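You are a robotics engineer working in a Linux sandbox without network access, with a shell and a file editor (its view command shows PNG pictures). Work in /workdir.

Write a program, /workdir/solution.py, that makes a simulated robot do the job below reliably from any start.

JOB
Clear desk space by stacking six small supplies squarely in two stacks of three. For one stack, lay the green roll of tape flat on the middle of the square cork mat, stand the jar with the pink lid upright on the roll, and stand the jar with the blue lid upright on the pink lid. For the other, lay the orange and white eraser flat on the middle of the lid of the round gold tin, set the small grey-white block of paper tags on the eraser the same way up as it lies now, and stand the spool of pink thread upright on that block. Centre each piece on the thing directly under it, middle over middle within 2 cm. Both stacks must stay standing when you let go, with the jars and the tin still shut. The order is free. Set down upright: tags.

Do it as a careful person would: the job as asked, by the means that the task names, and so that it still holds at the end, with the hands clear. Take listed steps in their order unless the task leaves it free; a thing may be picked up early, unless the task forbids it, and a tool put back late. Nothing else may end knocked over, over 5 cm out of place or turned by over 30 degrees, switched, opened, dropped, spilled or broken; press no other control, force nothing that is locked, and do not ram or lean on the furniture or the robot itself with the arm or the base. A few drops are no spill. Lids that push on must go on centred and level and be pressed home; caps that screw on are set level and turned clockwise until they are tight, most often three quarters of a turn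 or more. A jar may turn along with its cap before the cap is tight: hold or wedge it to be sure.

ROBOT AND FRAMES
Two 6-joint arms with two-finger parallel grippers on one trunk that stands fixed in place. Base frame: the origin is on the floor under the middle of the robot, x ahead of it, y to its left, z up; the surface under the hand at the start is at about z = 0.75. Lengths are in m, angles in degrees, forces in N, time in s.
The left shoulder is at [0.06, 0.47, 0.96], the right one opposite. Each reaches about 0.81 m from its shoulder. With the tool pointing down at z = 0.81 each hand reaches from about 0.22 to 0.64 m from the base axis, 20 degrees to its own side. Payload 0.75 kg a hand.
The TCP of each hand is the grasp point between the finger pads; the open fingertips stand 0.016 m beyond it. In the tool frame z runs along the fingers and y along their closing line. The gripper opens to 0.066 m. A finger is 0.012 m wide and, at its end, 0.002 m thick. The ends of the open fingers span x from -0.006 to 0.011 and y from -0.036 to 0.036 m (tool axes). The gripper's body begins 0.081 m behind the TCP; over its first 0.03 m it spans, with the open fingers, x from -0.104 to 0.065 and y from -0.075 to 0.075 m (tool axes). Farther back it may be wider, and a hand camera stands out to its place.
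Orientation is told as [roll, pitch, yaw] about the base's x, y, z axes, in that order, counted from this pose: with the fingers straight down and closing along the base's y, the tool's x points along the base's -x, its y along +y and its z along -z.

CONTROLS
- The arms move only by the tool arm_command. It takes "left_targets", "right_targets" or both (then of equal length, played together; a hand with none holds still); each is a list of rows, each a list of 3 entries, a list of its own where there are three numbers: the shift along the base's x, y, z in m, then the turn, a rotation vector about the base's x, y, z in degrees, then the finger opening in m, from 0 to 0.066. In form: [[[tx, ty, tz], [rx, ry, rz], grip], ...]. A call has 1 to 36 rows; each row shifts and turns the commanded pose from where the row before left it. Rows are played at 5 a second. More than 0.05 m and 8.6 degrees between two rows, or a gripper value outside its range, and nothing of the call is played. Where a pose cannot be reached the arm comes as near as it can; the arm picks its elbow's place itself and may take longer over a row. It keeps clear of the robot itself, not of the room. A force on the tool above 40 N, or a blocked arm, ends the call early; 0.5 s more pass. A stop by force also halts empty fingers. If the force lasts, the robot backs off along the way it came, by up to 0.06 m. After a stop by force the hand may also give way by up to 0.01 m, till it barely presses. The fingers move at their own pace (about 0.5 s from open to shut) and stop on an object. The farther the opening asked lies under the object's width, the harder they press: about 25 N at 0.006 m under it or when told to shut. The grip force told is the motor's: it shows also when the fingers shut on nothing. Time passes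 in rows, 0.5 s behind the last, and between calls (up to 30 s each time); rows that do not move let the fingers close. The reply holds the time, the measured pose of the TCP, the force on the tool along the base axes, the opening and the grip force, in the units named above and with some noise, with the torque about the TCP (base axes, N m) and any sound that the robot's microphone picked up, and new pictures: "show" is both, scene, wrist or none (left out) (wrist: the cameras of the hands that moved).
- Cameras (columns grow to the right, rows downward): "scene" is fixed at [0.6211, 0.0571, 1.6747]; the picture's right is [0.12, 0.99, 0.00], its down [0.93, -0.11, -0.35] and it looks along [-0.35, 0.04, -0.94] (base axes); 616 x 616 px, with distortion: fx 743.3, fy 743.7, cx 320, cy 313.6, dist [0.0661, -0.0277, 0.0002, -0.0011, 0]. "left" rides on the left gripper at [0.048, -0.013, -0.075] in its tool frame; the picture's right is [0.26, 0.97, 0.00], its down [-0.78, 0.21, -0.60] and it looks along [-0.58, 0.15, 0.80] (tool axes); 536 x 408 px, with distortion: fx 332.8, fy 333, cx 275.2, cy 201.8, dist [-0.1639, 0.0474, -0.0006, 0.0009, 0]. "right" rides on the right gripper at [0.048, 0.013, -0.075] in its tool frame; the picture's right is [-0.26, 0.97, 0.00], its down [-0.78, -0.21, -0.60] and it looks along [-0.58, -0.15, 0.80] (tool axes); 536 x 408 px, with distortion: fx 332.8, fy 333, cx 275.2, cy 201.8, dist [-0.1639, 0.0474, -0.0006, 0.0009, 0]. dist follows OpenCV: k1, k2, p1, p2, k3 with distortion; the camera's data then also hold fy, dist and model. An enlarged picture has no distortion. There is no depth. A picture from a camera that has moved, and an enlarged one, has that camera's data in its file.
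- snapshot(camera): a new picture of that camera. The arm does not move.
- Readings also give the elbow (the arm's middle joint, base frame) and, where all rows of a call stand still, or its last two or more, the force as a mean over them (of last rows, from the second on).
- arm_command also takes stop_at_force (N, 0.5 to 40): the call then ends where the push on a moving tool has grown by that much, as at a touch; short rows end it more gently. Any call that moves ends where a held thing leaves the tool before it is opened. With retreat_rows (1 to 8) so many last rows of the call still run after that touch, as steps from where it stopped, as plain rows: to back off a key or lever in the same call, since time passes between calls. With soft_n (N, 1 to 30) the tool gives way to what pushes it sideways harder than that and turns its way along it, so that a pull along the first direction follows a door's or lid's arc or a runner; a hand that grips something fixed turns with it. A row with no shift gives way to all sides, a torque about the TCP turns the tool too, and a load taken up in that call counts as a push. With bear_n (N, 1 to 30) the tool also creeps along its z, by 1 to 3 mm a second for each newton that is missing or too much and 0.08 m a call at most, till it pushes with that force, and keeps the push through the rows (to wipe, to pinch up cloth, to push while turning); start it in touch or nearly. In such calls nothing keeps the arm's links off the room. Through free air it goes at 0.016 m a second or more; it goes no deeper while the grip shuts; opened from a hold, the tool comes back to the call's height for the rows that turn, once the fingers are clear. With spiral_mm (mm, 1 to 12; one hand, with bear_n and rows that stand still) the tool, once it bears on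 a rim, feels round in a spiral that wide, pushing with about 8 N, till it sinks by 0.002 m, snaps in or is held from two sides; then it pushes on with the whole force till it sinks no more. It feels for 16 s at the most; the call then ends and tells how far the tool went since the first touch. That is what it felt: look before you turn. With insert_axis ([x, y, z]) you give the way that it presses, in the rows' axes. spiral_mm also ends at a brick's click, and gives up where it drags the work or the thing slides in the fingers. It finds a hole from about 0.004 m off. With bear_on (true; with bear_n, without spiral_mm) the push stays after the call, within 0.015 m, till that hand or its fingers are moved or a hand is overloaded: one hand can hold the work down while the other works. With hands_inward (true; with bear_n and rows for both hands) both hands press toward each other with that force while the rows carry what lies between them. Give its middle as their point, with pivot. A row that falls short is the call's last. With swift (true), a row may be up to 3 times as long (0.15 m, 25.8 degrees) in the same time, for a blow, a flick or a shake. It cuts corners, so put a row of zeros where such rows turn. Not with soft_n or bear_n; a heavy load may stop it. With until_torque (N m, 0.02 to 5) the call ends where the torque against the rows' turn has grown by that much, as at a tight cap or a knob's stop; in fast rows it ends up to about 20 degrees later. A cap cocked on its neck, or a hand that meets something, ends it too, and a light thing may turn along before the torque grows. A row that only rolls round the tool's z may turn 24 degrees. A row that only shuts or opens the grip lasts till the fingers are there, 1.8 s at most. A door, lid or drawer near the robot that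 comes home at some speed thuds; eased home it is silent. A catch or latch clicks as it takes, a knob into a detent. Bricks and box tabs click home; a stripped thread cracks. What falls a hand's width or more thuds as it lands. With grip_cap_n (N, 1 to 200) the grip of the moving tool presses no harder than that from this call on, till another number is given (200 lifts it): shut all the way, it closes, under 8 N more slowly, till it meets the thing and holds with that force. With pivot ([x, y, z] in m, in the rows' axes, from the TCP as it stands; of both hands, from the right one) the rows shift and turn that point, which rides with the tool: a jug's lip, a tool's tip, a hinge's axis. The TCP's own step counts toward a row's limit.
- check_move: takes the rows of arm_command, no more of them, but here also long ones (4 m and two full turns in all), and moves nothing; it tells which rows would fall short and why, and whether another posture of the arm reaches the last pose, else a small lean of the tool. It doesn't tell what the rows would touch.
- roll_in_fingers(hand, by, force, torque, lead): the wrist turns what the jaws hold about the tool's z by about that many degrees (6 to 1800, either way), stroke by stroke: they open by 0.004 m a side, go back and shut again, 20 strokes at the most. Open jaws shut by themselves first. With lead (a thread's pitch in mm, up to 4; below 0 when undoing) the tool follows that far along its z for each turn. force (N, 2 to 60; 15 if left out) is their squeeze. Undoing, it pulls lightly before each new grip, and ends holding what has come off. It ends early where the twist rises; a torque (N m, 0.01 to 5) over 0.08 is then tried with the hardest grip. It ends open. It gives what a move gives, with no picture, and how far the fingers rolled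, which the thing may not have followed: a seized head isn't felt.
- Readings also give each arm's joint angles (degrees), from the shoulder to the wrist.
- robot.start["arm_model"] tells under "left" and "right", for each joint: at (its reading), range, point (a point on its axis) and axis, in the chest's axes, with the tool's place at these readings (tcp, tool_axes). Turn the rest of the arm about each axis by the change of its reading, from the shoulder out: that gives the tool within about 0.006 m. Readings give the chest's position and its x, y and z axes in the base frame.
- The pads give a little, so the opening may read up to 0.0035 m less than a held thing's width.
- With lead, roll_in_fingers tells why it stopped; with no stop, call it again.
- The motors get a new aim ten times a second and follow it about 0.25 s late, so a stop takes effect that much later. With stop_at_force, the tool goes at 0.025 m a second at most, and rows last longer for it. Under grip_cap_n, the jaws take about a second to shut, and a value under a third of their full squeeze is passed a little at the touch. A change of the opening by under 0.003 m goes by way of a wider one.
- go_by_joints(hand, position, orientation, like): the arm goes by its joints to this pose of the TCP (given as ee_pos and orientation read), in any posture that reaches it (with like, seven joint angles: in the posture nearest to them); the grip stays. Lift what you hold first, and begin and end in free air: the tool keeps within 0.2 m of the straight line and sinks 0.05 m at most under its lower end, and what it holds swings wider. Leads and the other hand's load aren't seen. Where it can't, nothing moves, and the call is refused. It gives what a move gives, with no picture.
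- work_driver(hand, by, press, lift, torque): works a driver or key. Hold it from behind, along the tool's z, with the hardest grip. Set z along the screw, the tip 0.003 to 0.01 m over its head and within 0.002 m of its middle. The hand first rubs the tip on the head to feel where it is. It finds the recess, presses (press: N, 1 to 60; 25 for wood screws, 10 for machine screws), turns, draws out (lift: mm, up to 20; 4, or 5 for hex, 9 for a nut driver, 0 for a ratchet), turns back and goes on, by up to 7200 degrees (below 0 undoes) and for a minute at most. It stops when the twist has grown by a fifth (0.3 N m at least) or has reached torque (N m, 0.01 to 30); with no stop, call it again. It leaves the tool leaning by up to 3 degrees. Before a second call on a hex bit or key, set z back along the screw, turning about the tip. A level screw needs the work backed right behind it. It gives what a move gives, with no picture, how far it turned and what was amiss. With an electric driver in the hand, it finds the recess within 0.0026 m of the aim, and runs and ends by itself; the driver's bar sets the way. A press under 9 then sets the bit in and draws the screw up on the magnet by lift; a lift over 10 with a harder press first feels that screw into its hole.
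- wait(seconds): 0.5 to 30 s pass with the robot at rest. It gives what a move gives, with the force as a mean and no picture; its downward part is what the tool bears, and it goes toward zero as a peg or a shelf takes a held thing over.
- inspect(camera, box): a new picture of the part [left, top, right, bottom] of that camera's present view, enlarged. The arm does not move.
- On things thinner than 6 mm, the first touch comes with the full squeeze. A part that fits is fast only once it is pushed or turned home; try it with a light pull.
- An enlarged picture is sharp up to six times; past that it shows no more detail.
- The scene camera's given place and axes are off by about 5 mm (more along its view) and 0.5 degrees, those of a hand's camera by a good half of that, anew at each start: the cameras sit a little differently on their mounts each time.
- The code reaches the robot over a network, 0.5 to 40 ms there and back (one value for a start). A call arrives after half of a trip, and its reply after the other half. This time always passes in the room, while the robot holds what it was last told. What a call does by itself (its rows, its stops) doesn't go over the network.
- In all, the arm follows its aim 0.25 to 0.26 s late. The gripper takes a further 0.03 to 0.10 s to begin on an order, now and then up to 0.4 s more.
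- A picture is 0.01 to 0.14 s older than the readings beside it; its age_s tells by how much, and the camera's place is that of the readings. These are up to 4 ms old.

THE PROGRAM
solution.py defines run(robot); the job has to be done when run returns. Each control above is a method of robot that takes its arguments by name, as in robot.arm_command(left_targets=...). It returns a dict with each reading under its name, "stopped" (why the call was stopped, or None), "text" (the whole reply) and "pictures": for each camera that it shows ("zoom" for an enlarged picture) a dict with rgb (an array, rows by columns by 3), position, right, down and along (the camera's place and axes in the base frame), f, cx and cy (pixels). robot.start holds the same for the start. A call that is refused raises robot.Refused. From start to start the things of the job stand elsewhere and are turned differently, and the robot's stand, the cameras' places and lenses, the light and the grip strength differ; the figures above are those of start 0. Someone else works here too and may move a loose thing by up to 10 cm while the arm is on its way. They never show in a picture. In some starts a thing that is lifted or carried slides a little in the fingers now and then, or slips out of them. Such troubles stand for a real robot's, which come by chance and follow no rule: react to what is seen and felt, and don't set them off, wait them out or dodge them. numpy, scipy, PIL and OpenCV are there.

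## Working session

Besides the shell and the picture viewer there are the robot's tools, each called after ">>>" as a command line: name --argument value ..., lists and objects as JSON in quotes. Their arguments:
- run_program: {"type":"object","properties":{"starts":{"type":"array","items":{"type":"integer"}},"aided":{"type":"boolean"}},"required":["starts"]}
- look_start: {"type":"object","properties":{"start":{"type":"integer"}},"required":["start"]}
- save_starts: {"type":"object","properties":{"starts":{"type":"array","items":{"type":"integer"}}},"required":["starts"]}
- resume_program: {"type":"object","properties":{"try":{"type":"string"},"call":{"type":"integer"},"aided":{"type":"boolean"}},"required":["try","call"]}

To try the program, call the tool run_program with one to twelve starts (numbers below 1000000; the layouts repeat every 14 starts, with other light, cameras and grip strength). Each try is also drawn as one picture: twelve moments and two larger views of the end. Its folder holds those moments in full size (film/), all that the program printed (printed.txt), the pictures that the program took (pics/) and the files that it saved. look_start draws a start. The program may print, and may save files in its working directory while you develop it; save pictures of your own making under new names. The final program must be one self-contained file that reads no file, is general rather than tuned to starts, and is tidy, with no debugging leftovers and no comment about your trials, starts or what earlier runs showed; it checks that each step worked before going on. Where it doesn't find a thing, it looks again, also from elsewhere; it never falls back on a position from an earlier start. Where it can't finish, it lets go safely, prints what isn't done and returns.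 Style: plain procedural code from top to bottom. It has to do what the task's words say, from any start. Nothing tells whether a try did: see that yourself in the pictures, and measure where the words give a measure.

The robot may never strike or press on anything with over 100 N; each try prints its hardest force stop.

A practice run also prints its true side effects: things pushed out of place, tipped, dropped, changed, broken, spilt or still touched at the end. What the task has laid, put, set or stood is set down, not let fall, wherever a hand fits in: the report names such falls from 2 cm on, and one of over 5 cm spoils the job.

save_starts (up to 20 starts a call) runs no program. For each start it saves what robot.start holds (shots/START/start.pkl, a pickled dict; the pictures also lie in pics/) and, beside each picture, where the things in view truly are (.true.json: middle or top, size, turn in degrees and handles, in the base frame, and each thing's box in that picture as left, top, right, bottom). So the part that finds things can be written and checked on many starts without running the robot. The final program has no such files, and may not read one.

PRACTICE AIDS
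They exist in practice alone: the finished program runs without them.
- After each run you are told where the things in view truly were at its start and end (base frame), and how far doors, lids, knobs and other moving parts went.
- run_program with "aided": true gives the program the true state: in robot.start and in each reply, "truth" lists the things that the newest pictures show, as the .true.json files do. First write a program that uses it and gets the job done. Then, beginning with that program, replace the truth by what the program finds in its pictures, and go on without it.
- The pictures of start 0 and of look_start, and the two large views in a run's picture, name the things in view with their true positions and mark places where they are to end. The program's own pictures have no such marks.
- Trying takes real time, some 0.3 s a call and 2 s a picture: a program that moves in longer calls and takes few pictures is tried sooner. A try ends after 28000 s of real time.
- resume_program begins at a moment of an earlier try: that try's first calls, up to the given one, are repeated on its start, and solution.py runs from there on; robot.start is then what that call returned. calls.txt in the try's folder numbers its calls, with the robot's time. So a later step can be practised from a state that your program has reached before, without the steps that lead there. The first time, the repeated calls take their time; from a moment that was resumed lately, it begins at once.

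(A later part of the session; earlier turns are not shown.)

```bash
cd /workdir/dev && ls && wc -l src/*.py && cat src/10_things.py src/20_vision.py
```

```text
a.png
b.png
build.sh
c.png
col.pkl
drop.py
e1.py
ed.py
fing.py
fing2.py
fric.py
fric2.py
fric3.py
lib.py
lst.py
m2.py
mont.py
old_30_hand.py
probe_body.py
reg.pkl
see.py
seem.py
src
t1.py
t_body.py
t_body2.py
t_col.py
t_crop.py
t_er.py
t_fr.py
t_fr2.py
t_fr3.py
t_fr4.py
t_held.py
t_joint.py
t_lie.py
t_mask.py
t_plan.py
t_reg.py
t_scene.py
t_trk.py
t_truth.py
t_zoom.py
tc.py
tr.sh
trace.py
  207 src/10_things.py
  285 src/20_vision.py
  147 src/30_arm.py
  190 src/40_hand_camera.py
  228 src/50_plan.py
  154 src/60_survey.py
  198 src/70_steps.py
 1409 total
"""Stack six desk supplies in two stacks of three.

The scene camera maps the desk by fitting a simple solid model of each thing to the picture.
The hand cameras fit the same models to learn where the fingers truly are and how a held thing
sits in them. Each piece is taken, carried and set down by touch, and looked at again afterwards.
"""
import itertools

import cv2
import numpy as np
from scipy.linalg import block_diag
from scipy.spatial.transform import Rotation

# ---------------------------------------------------------------- the things

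DESK_Z = 0.75
DESK_AREA = ((0.16, 0.72), (-0.48, 0.58))
UP = np.array([0.0, 0.0, 1.0])
STACKS = (("mat", "tape", "pink jar", "blue jar"), ("tin", "eraser", "tags", "spool"))


def disc(radius, low, high, top, side, hole=0.0, rings=()):
    """An upright cylinder with the colours of its ends and side, and circles seen on its ends."""
    return dict(radius=radius, low=low, high=high, top=top, side=side, hole=hole, rings=rings)


def block(x_from, x_to, width, high, top, side=None):
    """A box that lies along the thing's x, with the colours of its top and its sides."""
    return dict(radius=None, low=0.0, high=high, top=top, side=side,
                middle=np.array([(x_from + x_to) / 2, 0, high / 2]),
                half=np.array([x_to - x_from, width, high]) / 2)


# A thing's frame has its origin in the middle of its foot. Glass has no colour.
PARTS = {
    "mat": [block(-0.075, 0.075, 0.15, 0.0055, "gold")],
    "tape": [disc(0.031, 0, 0.019, "green", "green", hole=0.017, rings=(0.017, 0.02))],
    "pink jar": [disc(0.028, 0, 0.062, None, None), disc(0.0262, 0.066, 0.0795, "pink", "pink")],
    "blue jar": [disc(0.024, 0, 0.052, None, None), disc(0.0213, 0.056, 0.0695, "blue", "blue")],
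    "tin": [disc(0.035, 0, 0.014, None, None), disc(0.0368, 0.014, 0.0335, "shiny", "gold", rings=(0.034,))],
    "eraser": [block(-0.03, 0.0088, 0.022, 0.012, "orange"), block(0.0088, 0.0305, 0.021, 0.0115, "white")],
    "tags": [block(-0.025, 0.025, 0.022, 0.024, "white", "white")],
    "spool": [disc(0.014, 0, 0.003, "white", None), disc(0.012, 0.003, 0.04, None, "pink"),
              disc(0.014, 0.04, 0.043, "white", None, rings=(0.0033,))],
}
HEIGHT = {name: max(part["high"] for part in parts) for name, parts in PARTS.items()}


# ---------------------------------------------------------------- geometry

def unit(vectors):
    return vectors / np.maximum(np.linalg.norm(vectors, axis=-1, keepdims=True), 1e-12)


def turn(rotation_vector):
    return Rotation.from_rotvec(rotation_vector).as_matrix()


def turn_vector(rotation):
    return Rotation.from_matrix(rotation).as_rotvec()


def about(axis, degrees):
    return Rotation.from_euler(axis, degrees, degrees=True).as_matrix()


def pose_of(position, rotation=np.eye(3)):
    pose = np.eye(4)
    pose[:3, :3], pose[:3, 3] = rotation, position
    return pose


def inverse(pose):
    return pose_of(-pose[:3, 3] @ pose[:3, :3], pose[:3, :3].T)


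def to_world(pose, points):
    return points @ pose[:3, :3].T + pose[:3, 3]


def to_local(pose, points):
    return (points - pose[:3, 3]) @ pose[:3, :3]


def shifted(pose, shift):
    return pose_of(pose[:3, 3] + shift, pose[:3, :3])


def at_height(pose, height):
    return shifted(pose, UP * (height - pose[2, 3]))


def heading(pose):
    return np.degrees(np.arctan2(pose[1, 0], pose[0, 0]))


def is_upright(pose):
    return pose[2, 2] > 0.9


def nudged(pose, step, pivot):
    """The pose shifted by step[:3] and turned by step[3:] about the pivot."""
    rotation = turn(step[3:])
    return pose_of(pivot + step[:3] + rotation @ (pose[:3, 3] - pivot), rotation @ pose[:3, :3])


def step_between(start, end):
    """The shift and the rotation vector that lead from one pose to another."""
    return np.r_[end[:3, 3] - start[:3, 3], turn_vector(end[:3, :3] @ start[:3, :3].T)]


def without(things, name):
    return {other: pose for other, pose in things.items() if other != name}


def middle_of(name, pose):
    return to_world(pose, UP * HEIGHT[name] / 2)


def top_of(name, pose):
    return to_world(pose, UP * HEIGHT[name])


def span_of(name, pose):
    """The heights of the thing's lowest and highest point."""
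    heights = to_world(pose, MODELS[name]["hull"])[:, 2]
    return heights.min(), heights.max()


def is_round(name):
    return bool(PARTS[name][0]["radius"])


def resting_pose(name, level, upright):
    """The thing standing or lying on its side at this level, with its middle over the base frame's origin."""
    if upright:
        return pose_of(UP * level)
    return pose_of((-HEIGHT[name] / 2, 0, level + PARTS[name][0]["radius"]), about("y", 90))


def distance_to(name, pose, points):
    """How far the points lie from the thing's surface; negative inside it."""
    local = to_local(pose, points)
    nearest = np.inf
    for part in PARTS[name]:
        if part["radius"]:
            radial = np.hypot(local[..., 0], local[..., 1])
            across = np.maximum(radial - part["radius"], part["hole"] - radial if part["hole"] else -1.0)
            gaps = np.stack([across, np.maximum(local[..., 2] - part["high"], part["low"] - local[..., 2])], -1)
        else:
            gaps = np.abs(local - part["middle"]) - part["half"]
        nearest = np.minimum(nearest, np.linalg.norm(np.maximum(gaps, 0), axis=-1) + np.minimum(gaps.max(-1), 0))
    return nearest


def has_room(name, pose, things):
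    """Whether the thing can be at this pose without reaching into another."""
    points = to_world(pose, MODELS[name]["hull"]) + UP * 0.0027
    return all(np.mean(distance_to(other, things[other], points) < -0.002) < 0.05 for other in things)


def disc_samples(part):
    """Edge samples (point, tangent, both faces' normals) and face samples (point, normal, colour)."""
    edges, faces = [], []
    radius, inner = part["radius"], max(part["rings"]) if part["hole"] else 0.2 * part["radius"]
    for k, angle in enumerate(np.arange(36) * np.pi / 18):
        out = np.array([np.cos(angle), np.sin(angle), 0])
        for z, normal in ((part["high"], UP), (part["low"], -UP)):
            edges.append((out * radius + UP * z, np.cross(UP, out), normal, out))
            edges += [(out * ring + UP * z, np.cross(UP, out), normal, normal)
                      for ring in part["rings"] if ring > 0.01 or k % 4 == 0]
            faces.append((out * (inner + (radius - inner) * (0.3 + 0.2 * (k % 3))) + UP * z, normal, part["top"]))
        z = part["low"] + (part["high"] - part["low"]) * (0.25 + 0.25 * (k % 3))
        faces.append((out * radius + UP * z, out, part["side"]))
    return edges, faces


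def block_samples(part):
    """As disc_samples, for a box."""
    edges, faces = [], []
    axes, half = np.eye(3), part["half"]
    for a, b, c in ((0, 1, 2), (1, 2, 0), (2, 0, 1)):
        count = int(np.clip(half[a] / 0.0017, 1, 28))
        for sign_b, sign_c in itertools.product((-1, 1), repeat=2):
            edges += [(part["middle"] + half * (t * axes[a] + sign_b * axes[b] + sign_c * axes[c]),
                       axes[a], sign_b * axes[b], sign_c * axes[c]) for t in np.linspace(-1, 1, count + 2)[1:-1]]
        shares = np.linspace(-0.9, 0.9, 9) if half.max() > 0.05 else np.linspace(-0.65, 0.65, 4)
        for sign, s, t in itertools.product((-1, 1), shares, shares):
            faces.append((part["middle"] + half * (sign * axes[a] + s * axes[b] + t * axes[c]),
                          sign * axes[a], part["top" if a == 2 else "side"]))
    return edges, faces


def model_of(name):
    edges, faces, hull = [], [], []
    for part in PARTS[name]:
        more_edges, more_faces = disc_samples(part) if part["radius"] else block_samples(part)
        hull += [edge[0] for edge in more_edges]
        edges += more_edges if part["top"] else []
        faces += [face for face in more_faces if face[2]]
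    return dict(edges=np.array(edges), faces=np.array([face[:2] for face in faces]),
                colours=np.array([face[2] for face in faces]), hull=np.array(hull))


MODELS = {name: model_of(name) for name in PARTS}


# ---------------------------------------------------------------- pictures

def view_of(picture):
    """A picture freed of distortion, with its camera's pose and a mask of the pixels that count."""
    rgb = np.ascontiguousarray(picture["rgb"], np.uint8)
    lens = np.array([[picture["f"], 0, picture["cx"]], [0, picture.get("fy", picture["f"]), picture["cy"]], [0, 0, 1]])
    dist = np.array(picture["dist"], float) if "dist" in picture else np.zeros(5)
    pad = 50 if dist[0] < -0.05 else 4
    wide = lens + np.array([[0, 0, pad], [0, 0, pad], [0, 0, 0]])
    rows, columns = rgb.shape[:2]
    u, v = cv2.initUndistortRectifyMap(lens, dist, None, wide, (columns + 2 * pad, rows + 2 * pad), cv2.CV_32F)
    axes = turn(turn_vector(np.array([picture["right"], picture["down"], picture["along"]], float).T))
    image = cv2.remap(rgb.astype(np.float32), u, v, cv2.INTER_LINEAR, borderMode=cv2.BORDER_REPLICATE)
    return dict(image=cv2.GaussianBlur(image, (0, 0), 0.7), lens=wide, pose=pose_of(picture["position"], axes),
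                free=(u > 2) & (v > 2) & (u < columns - 3) & (v < rows - 3), maps={})


def project(view, points):
    seen = to_local(view["pose"], points) @ view["lens"].T
    return seen[..., :2] / np.maximum(seen[..., 2:], 1e-4)


def pixel_values(layer, pixels):
    columns = np.clip(pixels[..., 0] + 0.5, 0, layer.shape[1] - 1).astype(int)
    rows = np.clip(pixels[..., 1] + 0.5, 0, layer.shape[0] - 1).astype(int)
    return layer[rows, columns]


def pixels_per_metre(view, point):
    return view["lens"][0, 0] / max(to_local(view["pose"], point)[2], 0.03)


def edge_normals(view, points, tangents):
    along = unit(project(view, points + 1e-4 * tangents) - project(view, points))
    return np.stack([-along[..., 1], along[..., 0]], -1)


def ramp(values, zero, one):
    return np.clip((values - zero) / (one - zero), 0, 1)


def colour_map(view, colour):
    """For each pixel, from 0 to 1, how well it matches the named colour."""
    if colour not in view["maps"]:
        hue, saturation, value = cv2.split(cv2.cvtColor(view["image"] / 255, cv2.COLOR_RGB2HSV))
        glare = ramp(value, 0.88, 0.97)

        def tint(middle, width, least_saturation, least_value):
            return (ramp(np.abs((hue - middle + 180) % 360 - 180) - 20 * glare, width + 6, width)
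                    * ramp(saturation * (1 + 1.6 * glare), least_saturation - 0.1, least_saturation)
                    * ramp(value, 0.6 * least_value, least_value))

        bright = ramp(saturation, 0.36, 0.26) * ramp(value - saturation, 0.1, 0.3)
        gold = tint(32, 13, 0.4, 0.16)
        view["maps"].update(green=tint(110, 42, 0.25, 0.09), blue=tint(222, 22, 0.27, 0.09),
                            pink=tint(345, 22, 0.24, 0.2), orange=tint(23, 9, 0.5, 0.3), gold=gold,
                            white=ramp(saturation, 0.5, 0.42) * (0.55 + 0.45 * bright),
                            shiny=np.maximum(gold, ramp(value, 0.75, 0.9)))
    return view["maps"][colour]


def edge_map(view, blur):
    """For each pixel, the doubled direction of its edge as a complex number, of length 1 at a clear edge."""
    blur = 1.5 ** np.clip(np.round(np.log(blur) / np.log(1.5)), -1, 4)
    if blur not in view["maps"]:
        image = cv2.GaussianBlur(view["image"], (0, 0), blur)
        scale = 2.5 * np.hypot(blur, 1.0) / 8 / (image.mean(2, keepdims=True) + 30)
        slope = (cv2.Sobel(image, cv2.CV_32F, 1, 0) + 1j * cv2.Sobel(image, cv2.CV_32F, 0, 1)) * scale
        view["maps"][blur] = ((slope ** 2).mean(2) / ((np.abs(slope) ** 2).mean(2) + 0.12 ** 2)).astype(np.complex64)
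    return view["maps"][blur]


def unhidden(points, eye, things):
    """Which of the points no thing hides from the eye."""
    rays = unit(eye - points)
    steps = np.r_[np.arange(0.0015, 0.03, 0.0015), np.arange(0.03, 0.2, 0.005)]
    trail = points[:, None] + rays[:, None] * steps[:, None]
    shown = np.ones(len(points), bool)
    for name, pose in things.items():
        near = np.linalg.norm(np.cross(middle_of(name, pose) - points, rays), axis=1) < 0.055
        if name != "mat" and near.any():
            shown[near] &= distance_to(name, pose, trail[near]).min(1) > -0.0003
    return shown


def outline(view, name, pose, things):
    """The edges and coloured faces of a thing that should show from this camera."""
    model, eye = MODELS[name], to_local(pose, view["pose"][:3, 3])
    edges, faces = model["edges"], model["faces"]
    edges = edges[np.einsum("ijk,ik->ij", edges[:, 2:], eye - edges[:, 0]).max(1) > 0, :2]
    for part in PARTS[name]:
        if part["radius"] and part["side"] and np.hypot(*eye[:2]) > 1.2 * part["radius"]:
            count = int((part["high"] - part["low"]) * np.hypot(*unit(eye)[:2]) / 0.003)
            for sign, z in itertools.product((-1, 1), np.linspace(part["low"], part["high"], count + 2)[1:-1]):
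                angle = np.arctan2(eye[1], eye[0]) + sign * np.arccos(part["radius"] / np.hypot(*eye[:2]))
                edges = np.r_[edges, [[(part["radius"] * np.cos(angle), part["radius"] * np.sin(angle), z), UP]]]
    facing = (faces[:, 1] * unit(eye - faces[:, 0])).sum(1)
    points = to_world(pose, np.r_[edges[:, 0], faces[:, 0]])
    own = unhidden(points, view["pose"][:3, 3], {name: pose}) & np.r_[np.ones(len(edges), bool), facing > 0.25]
    shown = own & unhidden(points, view["pose"][:3, 3], {n: p for n, p in things.items() if n != name})
    edge_shown, face_shown = shown[:len(edges)], shown[len(edges):]
    return dict(edges=points[:len(edges)][edge_shown], tangents=edges[edge_shown, 1] @ pose[:3, :3].T,
                faces=points[len(edges):][face_shown], colours=model["colours"][face_shown],
                facing=facing[face_shown], whole=max(own[:len(edges)].sum(), 1))


def colour_match(view, shape, shifts):
    """For each shift of the outline, how well its faces show their colours; the worst colour counts most."""
    pixels = project(view, shape["faces"] + shifts[:, None])
    weights = pixel_values(view["free"], pixels) * shape["facing"] ** 2
    match = 0.6 + 0.4 * np.minimum(weights.sum(1), 1.0)
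    for colour in set(shape["colours"]):
        own = shape["colours"] == colour
        hits = (pixel_values(colour_map(view, colour), pixels[:, own]) * weights[:, own]).sum(1)
        match = match * (hits + 1) / (weights[:, own].sum(1) + 1)
    return match


def best_shift(view, name, pose, shifts, tolerance, things):
    """Of the shifts of this pose, the one that best matches the picture: (score, pose)."""
    shape = outline(view, name, pose, things)
    if len(shape["edges"]) < 8:
        return 0.0, pose
    lengths = np.linalg.norm(shifts, axis=1)
    colour = colour_match(view, shape, shifts) * (1 - 0.25 * lengths / lengths.max())
    likely = colour >= 0.5 * colour.max()
    shifts, colour = shifts[likely], colour[likely]
    pixels = project(view, shape["edges"] + shifts[:, None])
    normals = edge_normals(view, shape["edges"], shape["tangents"]) @ [1, -1j]
    layer = edge_map(view, 0.6 * tolerance * pixels_per_metre(view, middle_of(name, pose)))
    free = pixel_values(view["free"], pixels)
    agreement = ((pixel_values(layer, pixels) * normals ** 2).real * free).sum(1)
    scores = colour * agreement / (0.8 * free.sum(1) + 0.2 * len(normals))
    return scores.max(), shifted(pose, shifts[scores.argmax()])


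def find_edges(view, pixels, normals, reach, dark_inside=False):
    """How many pixels along each normal the clearest edge nearby lies, and whether there is one."""
    steps = np.arange(-np.ceil(reach) - 1, np.ceil(reach) + 1.1, 0.5)
    trail = (pixels[:, None] + normals[:, None] * steps[:, None]).astype(np.float32)
    sideways = (normals[:, None, ::-1] * [1, -1]).astype(np.float32)
    profile = sum(cv2.remap(view["image"], trail + k * sideways, None, cv2.INTER_LINEAR) for k in (-1, 0, 1)) / 3
    slope = profile[:, 2:] - profile[:, :-2]
    strength = np.maximum(slope[..., 0], 0) if dark_inside else np.sqrt((slope ** 2).mean(2))
    before, here, after = strength[:, :-2], strength[:, 1:-1], strength[:, 2:]
    peaks = (here >= before) & (here > after) & (here > 2.0)
    best = (peaks * np.sqrt(here) * np.exp(-(steps[2:-2] / reach) ** 2)).argmax(1)
    before, here, after, found = (layer[np.arange(len(best)), best] for layer in (before, here, after, peaks))
    return steps[2:-2][best] + 0.25 * found * (before - after) / np.minimum(before - 2 * here + after, -1e-6), found


def edge_equations(view, points, tangents, reach, dark_inside=False):
    """For edge points in view: the points, how their pixel moves with them, their miss and its weight."""
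    pixels = project(view, points)
    free = pixel_values(view["free"], pixels)
    points, pixels = points[free], pixels[free]
    if not len(points):
        return points, points, np.zeros(0), np.zeros(0)
    normals = edge_normals(view, points, tangents[free])
    misses, found = find_edges(view, pixels, normals, reach, dark_inside)
    slopes = np.stack([((project(view, points + 1e-5 * axis) - pixels) * normals).sum(1) / 1e-5
                       for axis in np.eye(3)], 1)
    return points, slopes, misses, found / (1 + (misses / (0.4 * reach)) ** 2)


def fit(view, things, slacks, camera_slack=np.zeros((6, 0)), pivot=np.zeros(3), first_reach=0.003):
    """Moves the things named in slacks, and the camera about the pivot, till their edges meet the picture's.

    A slack is a matrix whose columns are the likely errors of a pose, each a shift and a rotation vector.
    Returns the moved things, how much of each of the camera's errors was found, and that amount's covariance.
    """
    things, names, count = dict(things), list(slacks), camera_slack.shape[1]
    spread = block_diag(camera_slack, *slacks.values())
    total = np.zeros(spread.shape[1])
    for k, reach in enumerate(np.geomspace(first_reach, 0.0009, 9)):
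        if k % 5 == 0:
            shapes = {n: (outline(view, n, things[n], things), inverse(things[n])) for n in names}
        matrix, vector = np.eye(len(total)), -total
        for i, name in enumerate(names):
            shape, middle = shapes[name][0], middle_of(name, things[name])
            moved = things[name] @ shapes[name][1]
            scale = pixels_per_metre(view, middle)
            points, slopes, misses, weights = edge_equations(
                view, to_world(moved, shape["edges"]), shape["tangents"] @ moved[:3, :3].T, max(reach * scale, 1.5))
            rows = np.zeros((len(points), len(spread)))
            rows[:, :6] = -np.c_[slopes, np.cross(points - pivot, slopes)]
            rows[:, 6 * i + 6:6 * i + 12] = np.c_[slopes, np.cross(points - middle, slopes)]
            rows, weights = rows @ spread, weights / (1 + (0.0007 * scale) ** 2)
            matrix, vector = matrix + rows.T @ (rows * weights[:, None]), vector + rows.T @ (weights * misses)
        change = np.linalg.solve(matrix, vector)
        total += change
        steps = (spread @ change).reshape(-1, 6)
        view["pose"] = nudged(view["pose"], steps[0], pivot)
        for name, step in zip(names, steps[1:]):
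            things[name] = nudged(things[name], step, middle_of(name, things[name]))
    return things, total[:count], np.linalg.inv(matrix)[:count, :count]


def likeness(view, name, pose, things):
    """How well the picture shows the thing at this pose, and what share of it is in sight; both 0 to 1."""
    shape = outline(view, name, pose, things)
    reach = max((0.0025 if name == "mat" else 0.0012) * pixels_per_metre(view, middle_of(name, pose)), 1.8)
    points, _, misses, weights = edge_equations(view, shape["edges"], shape["tangents"], reach)
    if len(points) < 8:
        return 0.0, 0.0
    free = pixel_values(view["free"], project(view, shape["edges"]))
    normals = edge_normals(view, points, shape["tangents"][free])
    direction = pixel_values(edge_map(view, 0.7), project(view, points) + normals * misses[:, None])
    aligned = (direction * (normals @ [1, -1j]) ** 2).real > 0.7 * np.abs(direction)
    hits = (weights > 0) & (np.abs(misses) < 0.65 * reach) & aligned
    return hits.mean() * np.sqrt(colour_match(view, shape, np.zeros((1, 3)))[0]), len(points) / shape["whole"]


def level_shifts(radius, step):
    count = int(np.ceil(radius / step))
    return np.array([(x * step, y * step, 0) for x, y in itertools.product(range(-count, count + 1), repeat=2)])


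SLIDING = np.diag([0.01, 0.01, 0, 0, 0, 0.2])
MAP_STEP = 0.0015
TURNS_TO_TRY = {"mat": range(0, 90, 2), "eraser": range(0, 360, 6), "tags": range(0, 180, 6)}


def first(pair):
    return pair[0]


def from_above(view, height):
    """The view as it would be from high over the desk, if all that it shows lay at this height."""
    x, y = np.meshgrid(*[np.arange(low, high, MAP_STEP) for low, high in DESK_AREA], indexing="ij")
    pixels = project(view, np.stack([x, y, np.full(x.shape, height)], -1)).clip(-9000, 9000).astype(np.float32)
    return dict(image=cv2.remap(view["image"], pixels, None, cv2.INTER_LINEAR, borderMode=cv2.BORDER_REPLICATE),
                pose=pose_of((x[0, 0], y[0, 0], height + 20), [[0, 1, 0], [1, 0, 0], [0, 0, -1]]),
                lens=np.diag([20 / MAP_STEP, 20 / MAP_STEP, 1]), free=pixel_values(view["free"], pixels), maps={})


def sums_around(layer, offsets, weights):
    """For each pixel, the weighted sum of the layer's values at these offsets from it."""
    offsets = offsets.round().astype(int)
    size = np.abs(offsets).max()
    kernel = np.zeros((2 * size + 1,) * 2, np.float32)
    np.add.at(kernel, (offsets[:, 1] + size, offsets[:, 0] + size), weights)
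    return cv2.filter2D(layer.astype(np.float32), -1, kernel, borderType=cv2.BORDER_CONSTANT)


def match_map(top_view, name, centred):
    """For each pixel of a view from above, how well the thing would match there by its edges and colours."""
    shape, free = outline(top_view, name, shifted(centred, top_view["pose"][:3, 3] * [1, 1, 0]), {}), top_view["free"]
    offsets, layer = project(top_view, shape["edges"]), edge_map(top_view, 1.0) * free
    directions = (edge_normals(top_view, shape["edges"], shape["tangents"]) @ [1, 1j]) ** 2
    match = sums_around(layer.real, offsets, directions.real) + sums_around(layer.imag, offsets, directions.imag)
    match /= 0.6 * sums_around(free, offsets, 1) + 0.4 * len(offsets)
    for colour in set(shape["colours"]):
        offsets = project(top_view, shape["faces"][shape["colours"] == colour])
        match *= sums_around(colour_map(top_view, colour) * free, offsets, 1) / (sums_around(free, offsets, 1) + 1)
    return match


def rated(view, name, pose, things, reach, share_needed=0.4):
    """Slides the pose onto the picture's edges: (how surely the thing is there, pose)."""
    pose = fit(view, {**things, name: pose}, {name: SLIDING}, first_reach=reach)[0][name]
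    match, share = likeness(view, name, pose, things)
    return match * ramp(share, share_needed - 0.3, share_needed), pose


def search(view, name, resting, things):
    """The likeliest places of the thing, at the height and attitude of the resting pose: (sureness, pose)."""
    upright, middle = is_upright(resting), middle_of(name, resting)
    top_view = from_above(view, span_of(name, resting)[1] if upright else middle[2])
    poses = [pose_of(0, about("z", angle)) @ shifted(resting, -middle * [1, 1, 0])
             for angle in TURNS_TO_TRY.get(name, (0,) if upright else range(0, 360, 8))]
    matches = np.array([match_map(top_view, name, pose) for pose in poses])
    best, found = matches.max(0), []
    for _ in range(8):
        row, column = np.unravel_index(best.argmax(), best.shape)
        if best[row, column] < 0.06:
            break
        cv2.circle(best, (int(column), int(row)), 16, 0, -1)
        place = top_view["pose"][:3, 3] * [1, 1, 0] + MAP_STEP * np.array([row, column, 0])
        pose = shifted(poses[matches[:, row, column].argmax()], place)
        if not upright or has_room(name, pose, things):
            pose = best_shift(view, name, pose, level_shifts(0.003, 0.001), 0.001, things)[1]
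            found.append(rated(view, name, pose, things, 0.003, 0.7))
    return sorted(found, key=first, reverse=True)
```

```bash
cd /workdir/dev && cat src/30_arm.py src/40_hand_camera.py
```

```text
# ---------------------------------------------------------------- the arms

FULL_OPENING = 0.066
FINGERS_DOWN = np.diag([-1.0, 1.0, -1.0])
JOINTS = [0, 1, 3, 4, 5, 6]
ROW_LIMITS = np.array([0.048, np.radians(8.4)])

# What the motors' readings may be off by: each joint's zero, the sag of shoulder and elbow, a shift, a turn.
ERROR_SPREAD = np.r_[np.radians([1.5, 1.5, 2, 3.5, 3.5, 3.5, 2, 2]), 0.01, 0.01, 0.006, np.radians([0.7, 0.7, 0.7])]


def read_pose(reply, hand):
    return pose_of(reply[hand + "_ee_pos"], about("xyz", reply[hand + "_orientation"]) @ FINGERS_DOWN)


def arm_of(start, hand):
    """All that is known of an arm. Its lag is how far each joint's command lies beyond its reading."""
    model, chest = start["arm_model"][hand], pose_of(start["chest position"], np.array(start["chest axes"]).T)
    angles = np.radians(model["at"])[JOINTS]
    return dict(hand=hand, side=1 if hand == "left" else -1, home=read_pose(start, hand), zero=angles,
                points=to_world(chest, np.array(model["point"])[JOINTS]), limits=np.radians(model["range"])[JOINTS],
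                axes=unit(np.array(model["axis"])[JOINTS] @ chest[:3, :3].T),
                angles=angles, lag=np.radians([0, -1.25, 0, 0, 0, 0]),
                errors=np.zeros(len(ERROR_SPREAD)), doubt=np.diag(ERROR_SPREAD ** 2), last_look=None,
                opening=FULL_OPENING, width=start[hand + "_grip_width"], mount=None, held=None, failures=[])


def forward(arm, angles):
    """The tool's pose as the motors read it, and how it shifts and turns with each joint."""
    carried, points, axes = np.eye(4), [], []
    for point, axis, rotation in zip(arm["points"], arm["axes"], turn(arm["axes"] * (angles - arm["zero"])[:, None])):
        points.append(to_world(carried, point))
        axes.append(carried[:3, :3] @ axis)
        carried = carried @ pose_of(point - rotation @ point, rotation)
    pose = carried @ arm["home"]
    return pose, np.hstack([np.cross(axes, pose[:3, 3] - points), axes]).T


def error_effects(jacobian):
    """How each error of ERROR_SPREAD shifts and turns the tool."""
    return np.hstack([jacobian, jacobian[:, 1:3] * jacobian[2, 1:3], np.eye(6)])


def tool_pose(arm):
    """Where the tool truly is, as far as that is known."""
    pose, jacobian = forward(arm, arm["angles"])
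    return nudged(pose, error_effects(jacobian) @ arm["errors"], pose[:3, 3])


def angles_for(arm, goal, angles, errors):
    """The joint angles near the given ones at which an arm with these errors has its tool at the goal."""
    for _ in range(30):
        pose, jacobian = forward(arm, angles)
        miss = step_between(nudged(pose, error_effects(jacobian) @ errors, pose[:3, 3]), goal)
        if np.abs(miss).max() < 3e-5:
            break
        change = np.linalg.solve(jacobian.T @ jacobian + 1e-4 * np.eye(6), jacobian.T @ miss)
        angles = np.clip(angles + change / max(1, np.abs(change).max() / 0.4), *arm["limits"].T)
    return angles


def dragging_lag(arm, angles, change):
    """The lag at which each joint overcomes its friction in the direction of the change."""
    lever = abs(forward(arm, angles)[1][2, 1])
    return np.radians(np.where(change > 0, [0.18, -0.35, 0.3, 0.1, 0.3, 0.25],
                               [-0.18, -0.95 - 3.4 * lever, -0.5, -0.1, -0.3, -0.25]))


def path_between(start, goal, pace):
    """Poses a row apart that ease from start to goal, at most the pace in m apart."""
    ends = np.array([np.r_[pose[:3, 3], Rotation.from_matrix(pose[:3, :3] @ FINGERS_DOWN).as_euler("xyz", degrees=True)]
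                     for pose in (start, goal)])
    way = ends[1] - ends[0]
    count = int(1.6 * max(np.linalg.norm(way[:3]) / pace, np.linalg.norm(way[3:]) / 7)) + 1
    shares = (1 - np.cos(np.linspace(0, np.pi, count + 1)[1:])) / 2
    return [pose_of(row[:3], about("xyz", row[3:]) @ FINGERS_DOWN) for row in ends[0] + shares[:, None] * way]


def rows_for(step, opening):
    count = int(np.max(np.linalg.norm(step.reshape(2, 3), axis=1) / ROW_LIMITS)) + 1
    return [[(step[:3] / count).tolist(), np.degrees(step[3:] / count).tolist(), float(opening)]] * count


def play(robot, arm, rows, command, **options):
    """Plays rows that end at the commanded joint angles, and takes in the readings. Returns the last reply."""
    hand = arm["hand"]
    for k in range(0, len(rows), 36):
        reply = robot.arm_command(**{hand + "_targets": rows[k:k + 36]}, **options)
        if cut_short(reply):
            break
    arm["angles"] = angles_for(arm, read_pose(reply, hand), np.radians(reply[hand + "_joint angles"])[JOINTS],
                               np.zeros(len(ERROR_SPREAD)))
    arm["lag"], arm["width"] = command - arm["angles"], reply[hand + "_grip_width"]
    return reply


def cut_short(reply):
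    return bool(reply["stopped"]) or "short" in reply["text"]


def move(robot, arm, goal, pace=0.03):
    """Moves the tool straight to the goal, leading each joint by its friction. Tells whether nothing stopped it."""
    angles, lag, stroke = arm["angles"], arm["lag"], np.zeros(6)
    command, rows, stages = forward(arm, angles + lag)[0], [], []
    for pose in path_between(tool_pose(arm), goal, pace):
        change = angles_for(arm, pose, angles, arm["errors"]) - angles
        angles, stroke = angles + change, np.where(stroke * change > 0, stroke + change, change)
        missing = dragging_lag(arm, angles, change) - lag
        lag = lag + missing * (1 - np.exp(-(change / np.where(missing * change > 0, 0.0018, 0.02)) ** 2))
        stages.append((angles, lag))
        previous, command = command, forward(arm, angles + lag)[0]
        rows += rows_for(step_between(previous, command), arm["opening"])
    if cut_short(play(robot, arm, rows, angles + lag)):
        arm["lag"] = min(stages, key=lambda stage: np.linalg.norm(stage[0] - arm["angles"]))[1]
        return False
    surplus = arm["lag"] - lag
    arm["lag"] = arm["lag"] - 0.4 * surplus * ((stroke - surplus) * np.sign(stroke) > 0.004)
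    return True


def settle(robot, arm, goal, tolerance=0.0014):
    """Moves to the goal and corrects what friction leaves over. Tells whether the tool got there."""
    for _ in range(4):
        miss = step_between(tool_pose(arm), goal)
        if np.linalg.norm(miss * [1, 1, 0.5, 0.03, 0.03, 0.03]) < tolerance:
            break
        if not move(robot, arm, goal, 0.012):
            return False
    return np.linalg.norm(step_between(tool_pose(arm), goal)[:3]) < 0.005


def unload(robot, arm):
    """Takes the push out of the joints, so that the tool stays put when it lets go."""
    command = arm["angles"] + np.mean([dragging_lag(arm, arm["angles"], np.full(6, way)) for way in (-1, 1)], axis=0)
    step = step_between(forward(arm, arm["angles"] + arm["lag"])[0], forward(arm, command)[0])
    play(robot, arm, rows_for(step, arm["opening"]), command)


def hold_still(robot, arm, rows=1, **options):
    return play(robot, arm, rows_for(np.zeros(6), arm["opening"]) * rows, arm["angles"] + arm["lag"], **options)


def set_fingers(robot, arm, opening, rows=1):
    arm["opening"] = float(np.clip(opening, 0, FULL_OPENING))
    hold_still(robot, arm, rows)


# ---------------------------------------------------------------- the hand cameras

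PINCH = np.array([0.0036, 0.0, 0.0157])  # midway between the fingertips, in the tool frame

# Corners of the finger on the tool's +y side, with y counted from its pad. The first five run along its outline.
FINGER = np.array([(0.0153, 0.0173, -0.019), (0.0087, 0.0012, 0.0157), (0.0087, 0, 0.0157), (-0.0015, 0, 0.0157),
                   (-0.0242, 0.0063, -0.048), (-0.032, 0.0085, -0.07), (-0.032, 0.042, -0.07),
                   (0.02, 0.032, -0.05), (0.02, 0.0055, -0.045)])
KNUCKLE = np.array([(x, y, z) for y in (0.005, 0.03) for x, z in ((0.03, -0.049), (0.031, -0.06), (0.015, -0.075))])

LANDMARK_SLACK = np.diag([0.002, 0.002, 0.0006, 0.012, 0.012, 0.04])
SEEN = 0.4  # the least likeness at which a thing counts as seen where it is expected


def finger_points(points, opening, side):
    return (points + [0, opening / 2, 0]) * [1, side, 1]


def mask_out(view, points):
    """Takes the pixels between the points out of those that count."""
    covered = np.zeros(view["free"].shape, np.uint8)
    pixels = np.clip(project(view, points), -9000, 9000).round().astype(np.int32)
    cv2.fillConvexPoly(covered, cv2.convexHull(pixels), 1)
    view["free"] = view["free"] & (cv2.dilate(covered, np.ones((9, 9), np.uint8)) == 0)


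def camera_mount(replies, hand):
    """The hand camera's pose in the tool frame, from where the empty fingers show in these replies' pictures."""
    views = [view_of(reply["pictures"][hand]) for reply in replies]
    view = dict(views[-1], image=np.max([each["image"] for each in views], axis=0))
    view["pose"] = inverse(read_pose(replies[-1], hand)) @ view["pose"]
    points, tangents = [], []
    for side in (-1, 1):
        corners = finger_points(FINGER, replies[-1][hand + "_grip_width"], side)
        for i, count in ((0, 14), (2, 7), (3, 20)):
            points += list(np.linspace(corners[i], corners[i + 1], count + 2)[1:-1])
            tangents += [side * unit(corners[i + 1] - corners[i])] * count
    points, tangents = np.array(points), np.array(tangents)

    shifts = np.concatenate([level_shifts(0.008, 0.0006) + UP * z for z in np.arange(-0.015, 0.016, 0.0012)])
    shifts = shifts @ view["pose"][:3, :3].T
    pixels, normals = project(view, points - shifts[:, None]), edge_normals(view, points, tangents)
    red = view["image"][..., 0]
    dark = np.percentile(pixel_values(red, project(view, points) - 12 * normals), 60)
    red = np.clip(red, dark + 10, dark + 50)
    contrast = (pixel_values(red, pixels + 3 * normals) - pixel_values(red, pixels - 3 * normals)).mean(1)
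    view["pose"] = shifted(view["pose"], shifts[contrast.argmax()])
    for reach in (5, 4, 3, 3):
        _, slopes, misses, weights = edge_equations(view, points, tangents, reach, dark_inside=True)
        matrix = slopes.T @ (slopes * weights[:, None]) + np.eye(3) / 0.002 ** 2
        view["pose"] = shifted(view["pose"], -np.linalg.solve(matrix, slopes.T @ (weights * misses)))
    return view["pose"]


def in_sight(view, things):
    """The names of the things of which enough shows in the picture to go by."""
    near = [name for name, pose in things.items() if 0.04 < to_local(view["pose"], middle_of(name, pose))[2] < 0.5]
    return [name for name in near if likeness(view, name, things[name], things)[1] > 0.25]


def rough_errors(view, things, slack, pivot):
    """How much of each of the camera's errors the most things agree on, each sought by itself in the picture."""
    sightings = []
    for name in in_sight(view, things):
        middle = middle_of(name, things[name])
        across = np.linalg.svd([middle - view["pose"][:3, 3]])[2][1:]
        effect = -np.c_[across, np.cross(middle - pivot, across)] @ slack
        radius = 3 * np.linalg.norm(effect, 2) + 0.006
        step = max(radius / 20, 0.001)
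        score, pose = best_shift(view, name, things[name], level_shifts(radius, step)[:, :2] @ across, step, things)
        noise = 0.002 + step / 2
        sightings.append((score, effect / noise, across @ (pose - things[name])[:3, 3] / noise))
    best = (0.0, np.zeros(slack.shape[1]))
    for count in range(len(sightings)):
        for chosen in itertools.combinations(sightings, count + 1):
            scores, effects, shifts = zip(*chosen)
            effects, shifts = np.vstack(effects), np.hstack(shifts)
            amounts = np.linalg.solve(effects.T @ effects + np.eye(slack.shape[1]), effects.T @ shifts)
            strain = amounts @ amounts + np.sum((effects @ amounts - shifts) ** 2)
            best = max(best, (20 * ramp(np.array(scores), 0.05, 0.4).sum() - strain, amounts), key=first)
    return best[1]


def fine_errors(view, things, slack, pivot, rough):
    """Refines rough amounts of the camera's errors by the things that show: (merit, amounts, covariance, things)."""
    camera = nudged(view["pose"], slack @ rough, pivot)
    names = in_sight(dict(view, pose=camera), things)
    while names:
        moved, reach = dict(view, pose=camera), np.clip(np.linalg.norm(slack[:3], 2), 0.004, 0.008)
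        fitted, fine, covariance = fit(moved, things, dict.fromkeys(names, LANDMARK_SLACK), slack, pivot, reach)
        matches = {name: likeness(moved, name, fitted[name], fitted) for name in names}
        names = [name for name in names if matches[name][0] > SEEN]
        if len(names) == len(matches):
            merit = sum(30 * (match - 0.3) * np.sqrt(share) for match, share in matches.values())
            return merit - 0.4 * np.sum((rough + fine) ** 2), rough + fine, covariance, fitted, moved["pose"]
    return (0.0,)


def register(view, arm, things):
    """Corrects the arm's errors and the places of the things in sight by the picture."""
    tool, effects = tool_pose(arm), error_effects(forward(arm, arm["angles"])[1])
    travel = 0 if arm["last_look"] is None else np.linalg.norm(arm["angles"] - arm["last_look"])
    doubt = arm["doubt"].copy()
    doubt[-6:, -6:] += np.diag(np.repeat([0.0005 + 0.002 * travel, 0.002 + 0.006 * travel], 3) ** 2)
    root = np.linalg.cholesky(doubt)
    slack, pivot = effects @ root, tool[:3, 3]
    best = max((fine_errors(view, things, slack, pivot, rough)
                for rough in (np.zeros(len(root)), rough_errors(view, things, slack, pivot))), key=first)
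    if best[0] <= 0:
        return
    _, amounts, covariance, fitted, view["pose"] = best
    arm.update(errors=arm["errors"] + root @ amounts, doubt=root @ covariance @ root.T, last_look=arm["angles"])
    arm["errors"][-6:] += step_between(tool_pose(arm), view["pose"] @ inverse(arm["mount"]))
    for name, pose in things.items():
        step = np.r_[middle_of(name, fitted[name]) - middle_of(name, pose), step_between(pose, fitted[name])[3:]]
        things[name] = nudged(pose, step * [1, 1, 0, 0, 0, 1], middle_of(name, pose))


def hand_view(robot, arm):
    """A new picture of the hand's camera, in which the fingers don't count."""
    view, tool = view_of(hold_still(robot, arm, show="wrist")["pictures"][arm["hand"]]), tool_pose(arm)
    view["pose"] = tool @ arm["mount"]
    for corners, side in itertools.product((FINGER, KNUCKLE), (-1, 1)):
        mask_out(view, to_world(tool, finger_points(corners, arm["width"], side)))
    return view


def marks_on(view, name, pose):
    """The clear edges that the picture shows on a thing: their points in its frame, and their directions."""
    layer = edge_map(view, 1.5) * view["free"]
    pixels = 3 * np.argwhere(np.abs(layer[::3, ::3]) > 0.25)[:, ::-1]
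    rays = unit(np.c_[pixels, np.ones(len(pixels))] @ np.linalg.inv(view["lens"]).T)
    trail = to_world(view["pose"], rays[:, None] * np.arange(0.04, 0.17, 0.0015)[:, None])
    gaps = np.maximum(distance_to(name, pose, trail), 0)
    hit = gaps.min(1) < 0.0015
    return to_local(pose, trail[hit, gaps.argmin(1)[hit]]), pixel_values(layer, pixels[hit])


def in_hand(arm):
    """The held thing's pose in the tool frame."""
    return nudged(arm["as_taken"], arm["slide"], PINCH)


def best_slide(view, arm, around, count, step, blur):
    """Of the slides and tips near the given one, that at which the held thing's marks best show: (score, slide)."""
    (points, directions), camera = arm["marks"], dict(view, pose=arm["mount"])
    layer, choices = edge_map(view, blur) * view["free"], []
    shifts = around[:3] + level_shifts(count * step, step)[:, [0, 2, 1]]
    for tip in around[4] + 30 * step * np.arange(-count, count + 1):
        tipped = to_world(nudged(arm["as_taken"], np.array([0, 0, 0, 0, tip, 0]), PINCH), points)
        scores = (pixel_values(layer, project(camera, tipped + shifts[:, None])) @ directions.conj()).real
        scores = (scores + 10) / (1 + 15 * np.linalg.norm(shifts, axis=1) + abs(tip))
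        choices.append((scores.max(), np.r_[shifts[scores.argmax()], 0, tip, 0]))
    return max(choices, key=first)


def follow_held(view, arm):
    """Finds how far the held thing has slid and tipped between the fingers. A long slide has to show clearly."""
    short = best_slide(view, arm, arm["slide"], 5, 0.0007, 1.5)
    long = best_slide(view, arm, best_slide(view, arm, np.zeros(6), 8, 0.002, 3.4)[1], 4, 0.0007, 1.5)
    arm["slide"] = long[1] if long[0] > 1.15 * short[0] else short[1]


def look(robot, arm, things):
    """Takes a hand picture and brings what is known of the arm and the things in line with it."""
    view = hand_view(robot, arm)
    if arm["held"]:
        follow_held(view, arm)
        mask_out(view, to_world(tool_pose(arm) @ in_hand(arm), MODELS[arm["held"]]["hull"]))
    register(view, arm, things)
    return view


def is_gone(view, things, name):
    """Whether the picture shows much of the thing's place and nothing like it there."""
    match, share = likeness(view, name, things[name], things)
    return share > 0.35 and match < 0.2


def spot(view, things, name, radius=0.012):
    """Tells whether the picture shows the thing about where it is expected, and corrects its place."""
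    others = without(things, name)
    nearby = best_shift(view, name, things[name], level_shifts(radius, 0.001), 0.001, others)[1]
    here, there = (rated(view, name, pose, others, 0.002) for pose in (things[name], nearby))
    sureness, pose = there if there[0] > here[0] + 0.1 else here
    if sureness > SEEN:
        things[name] = pose
    return sureness > SEEN
```

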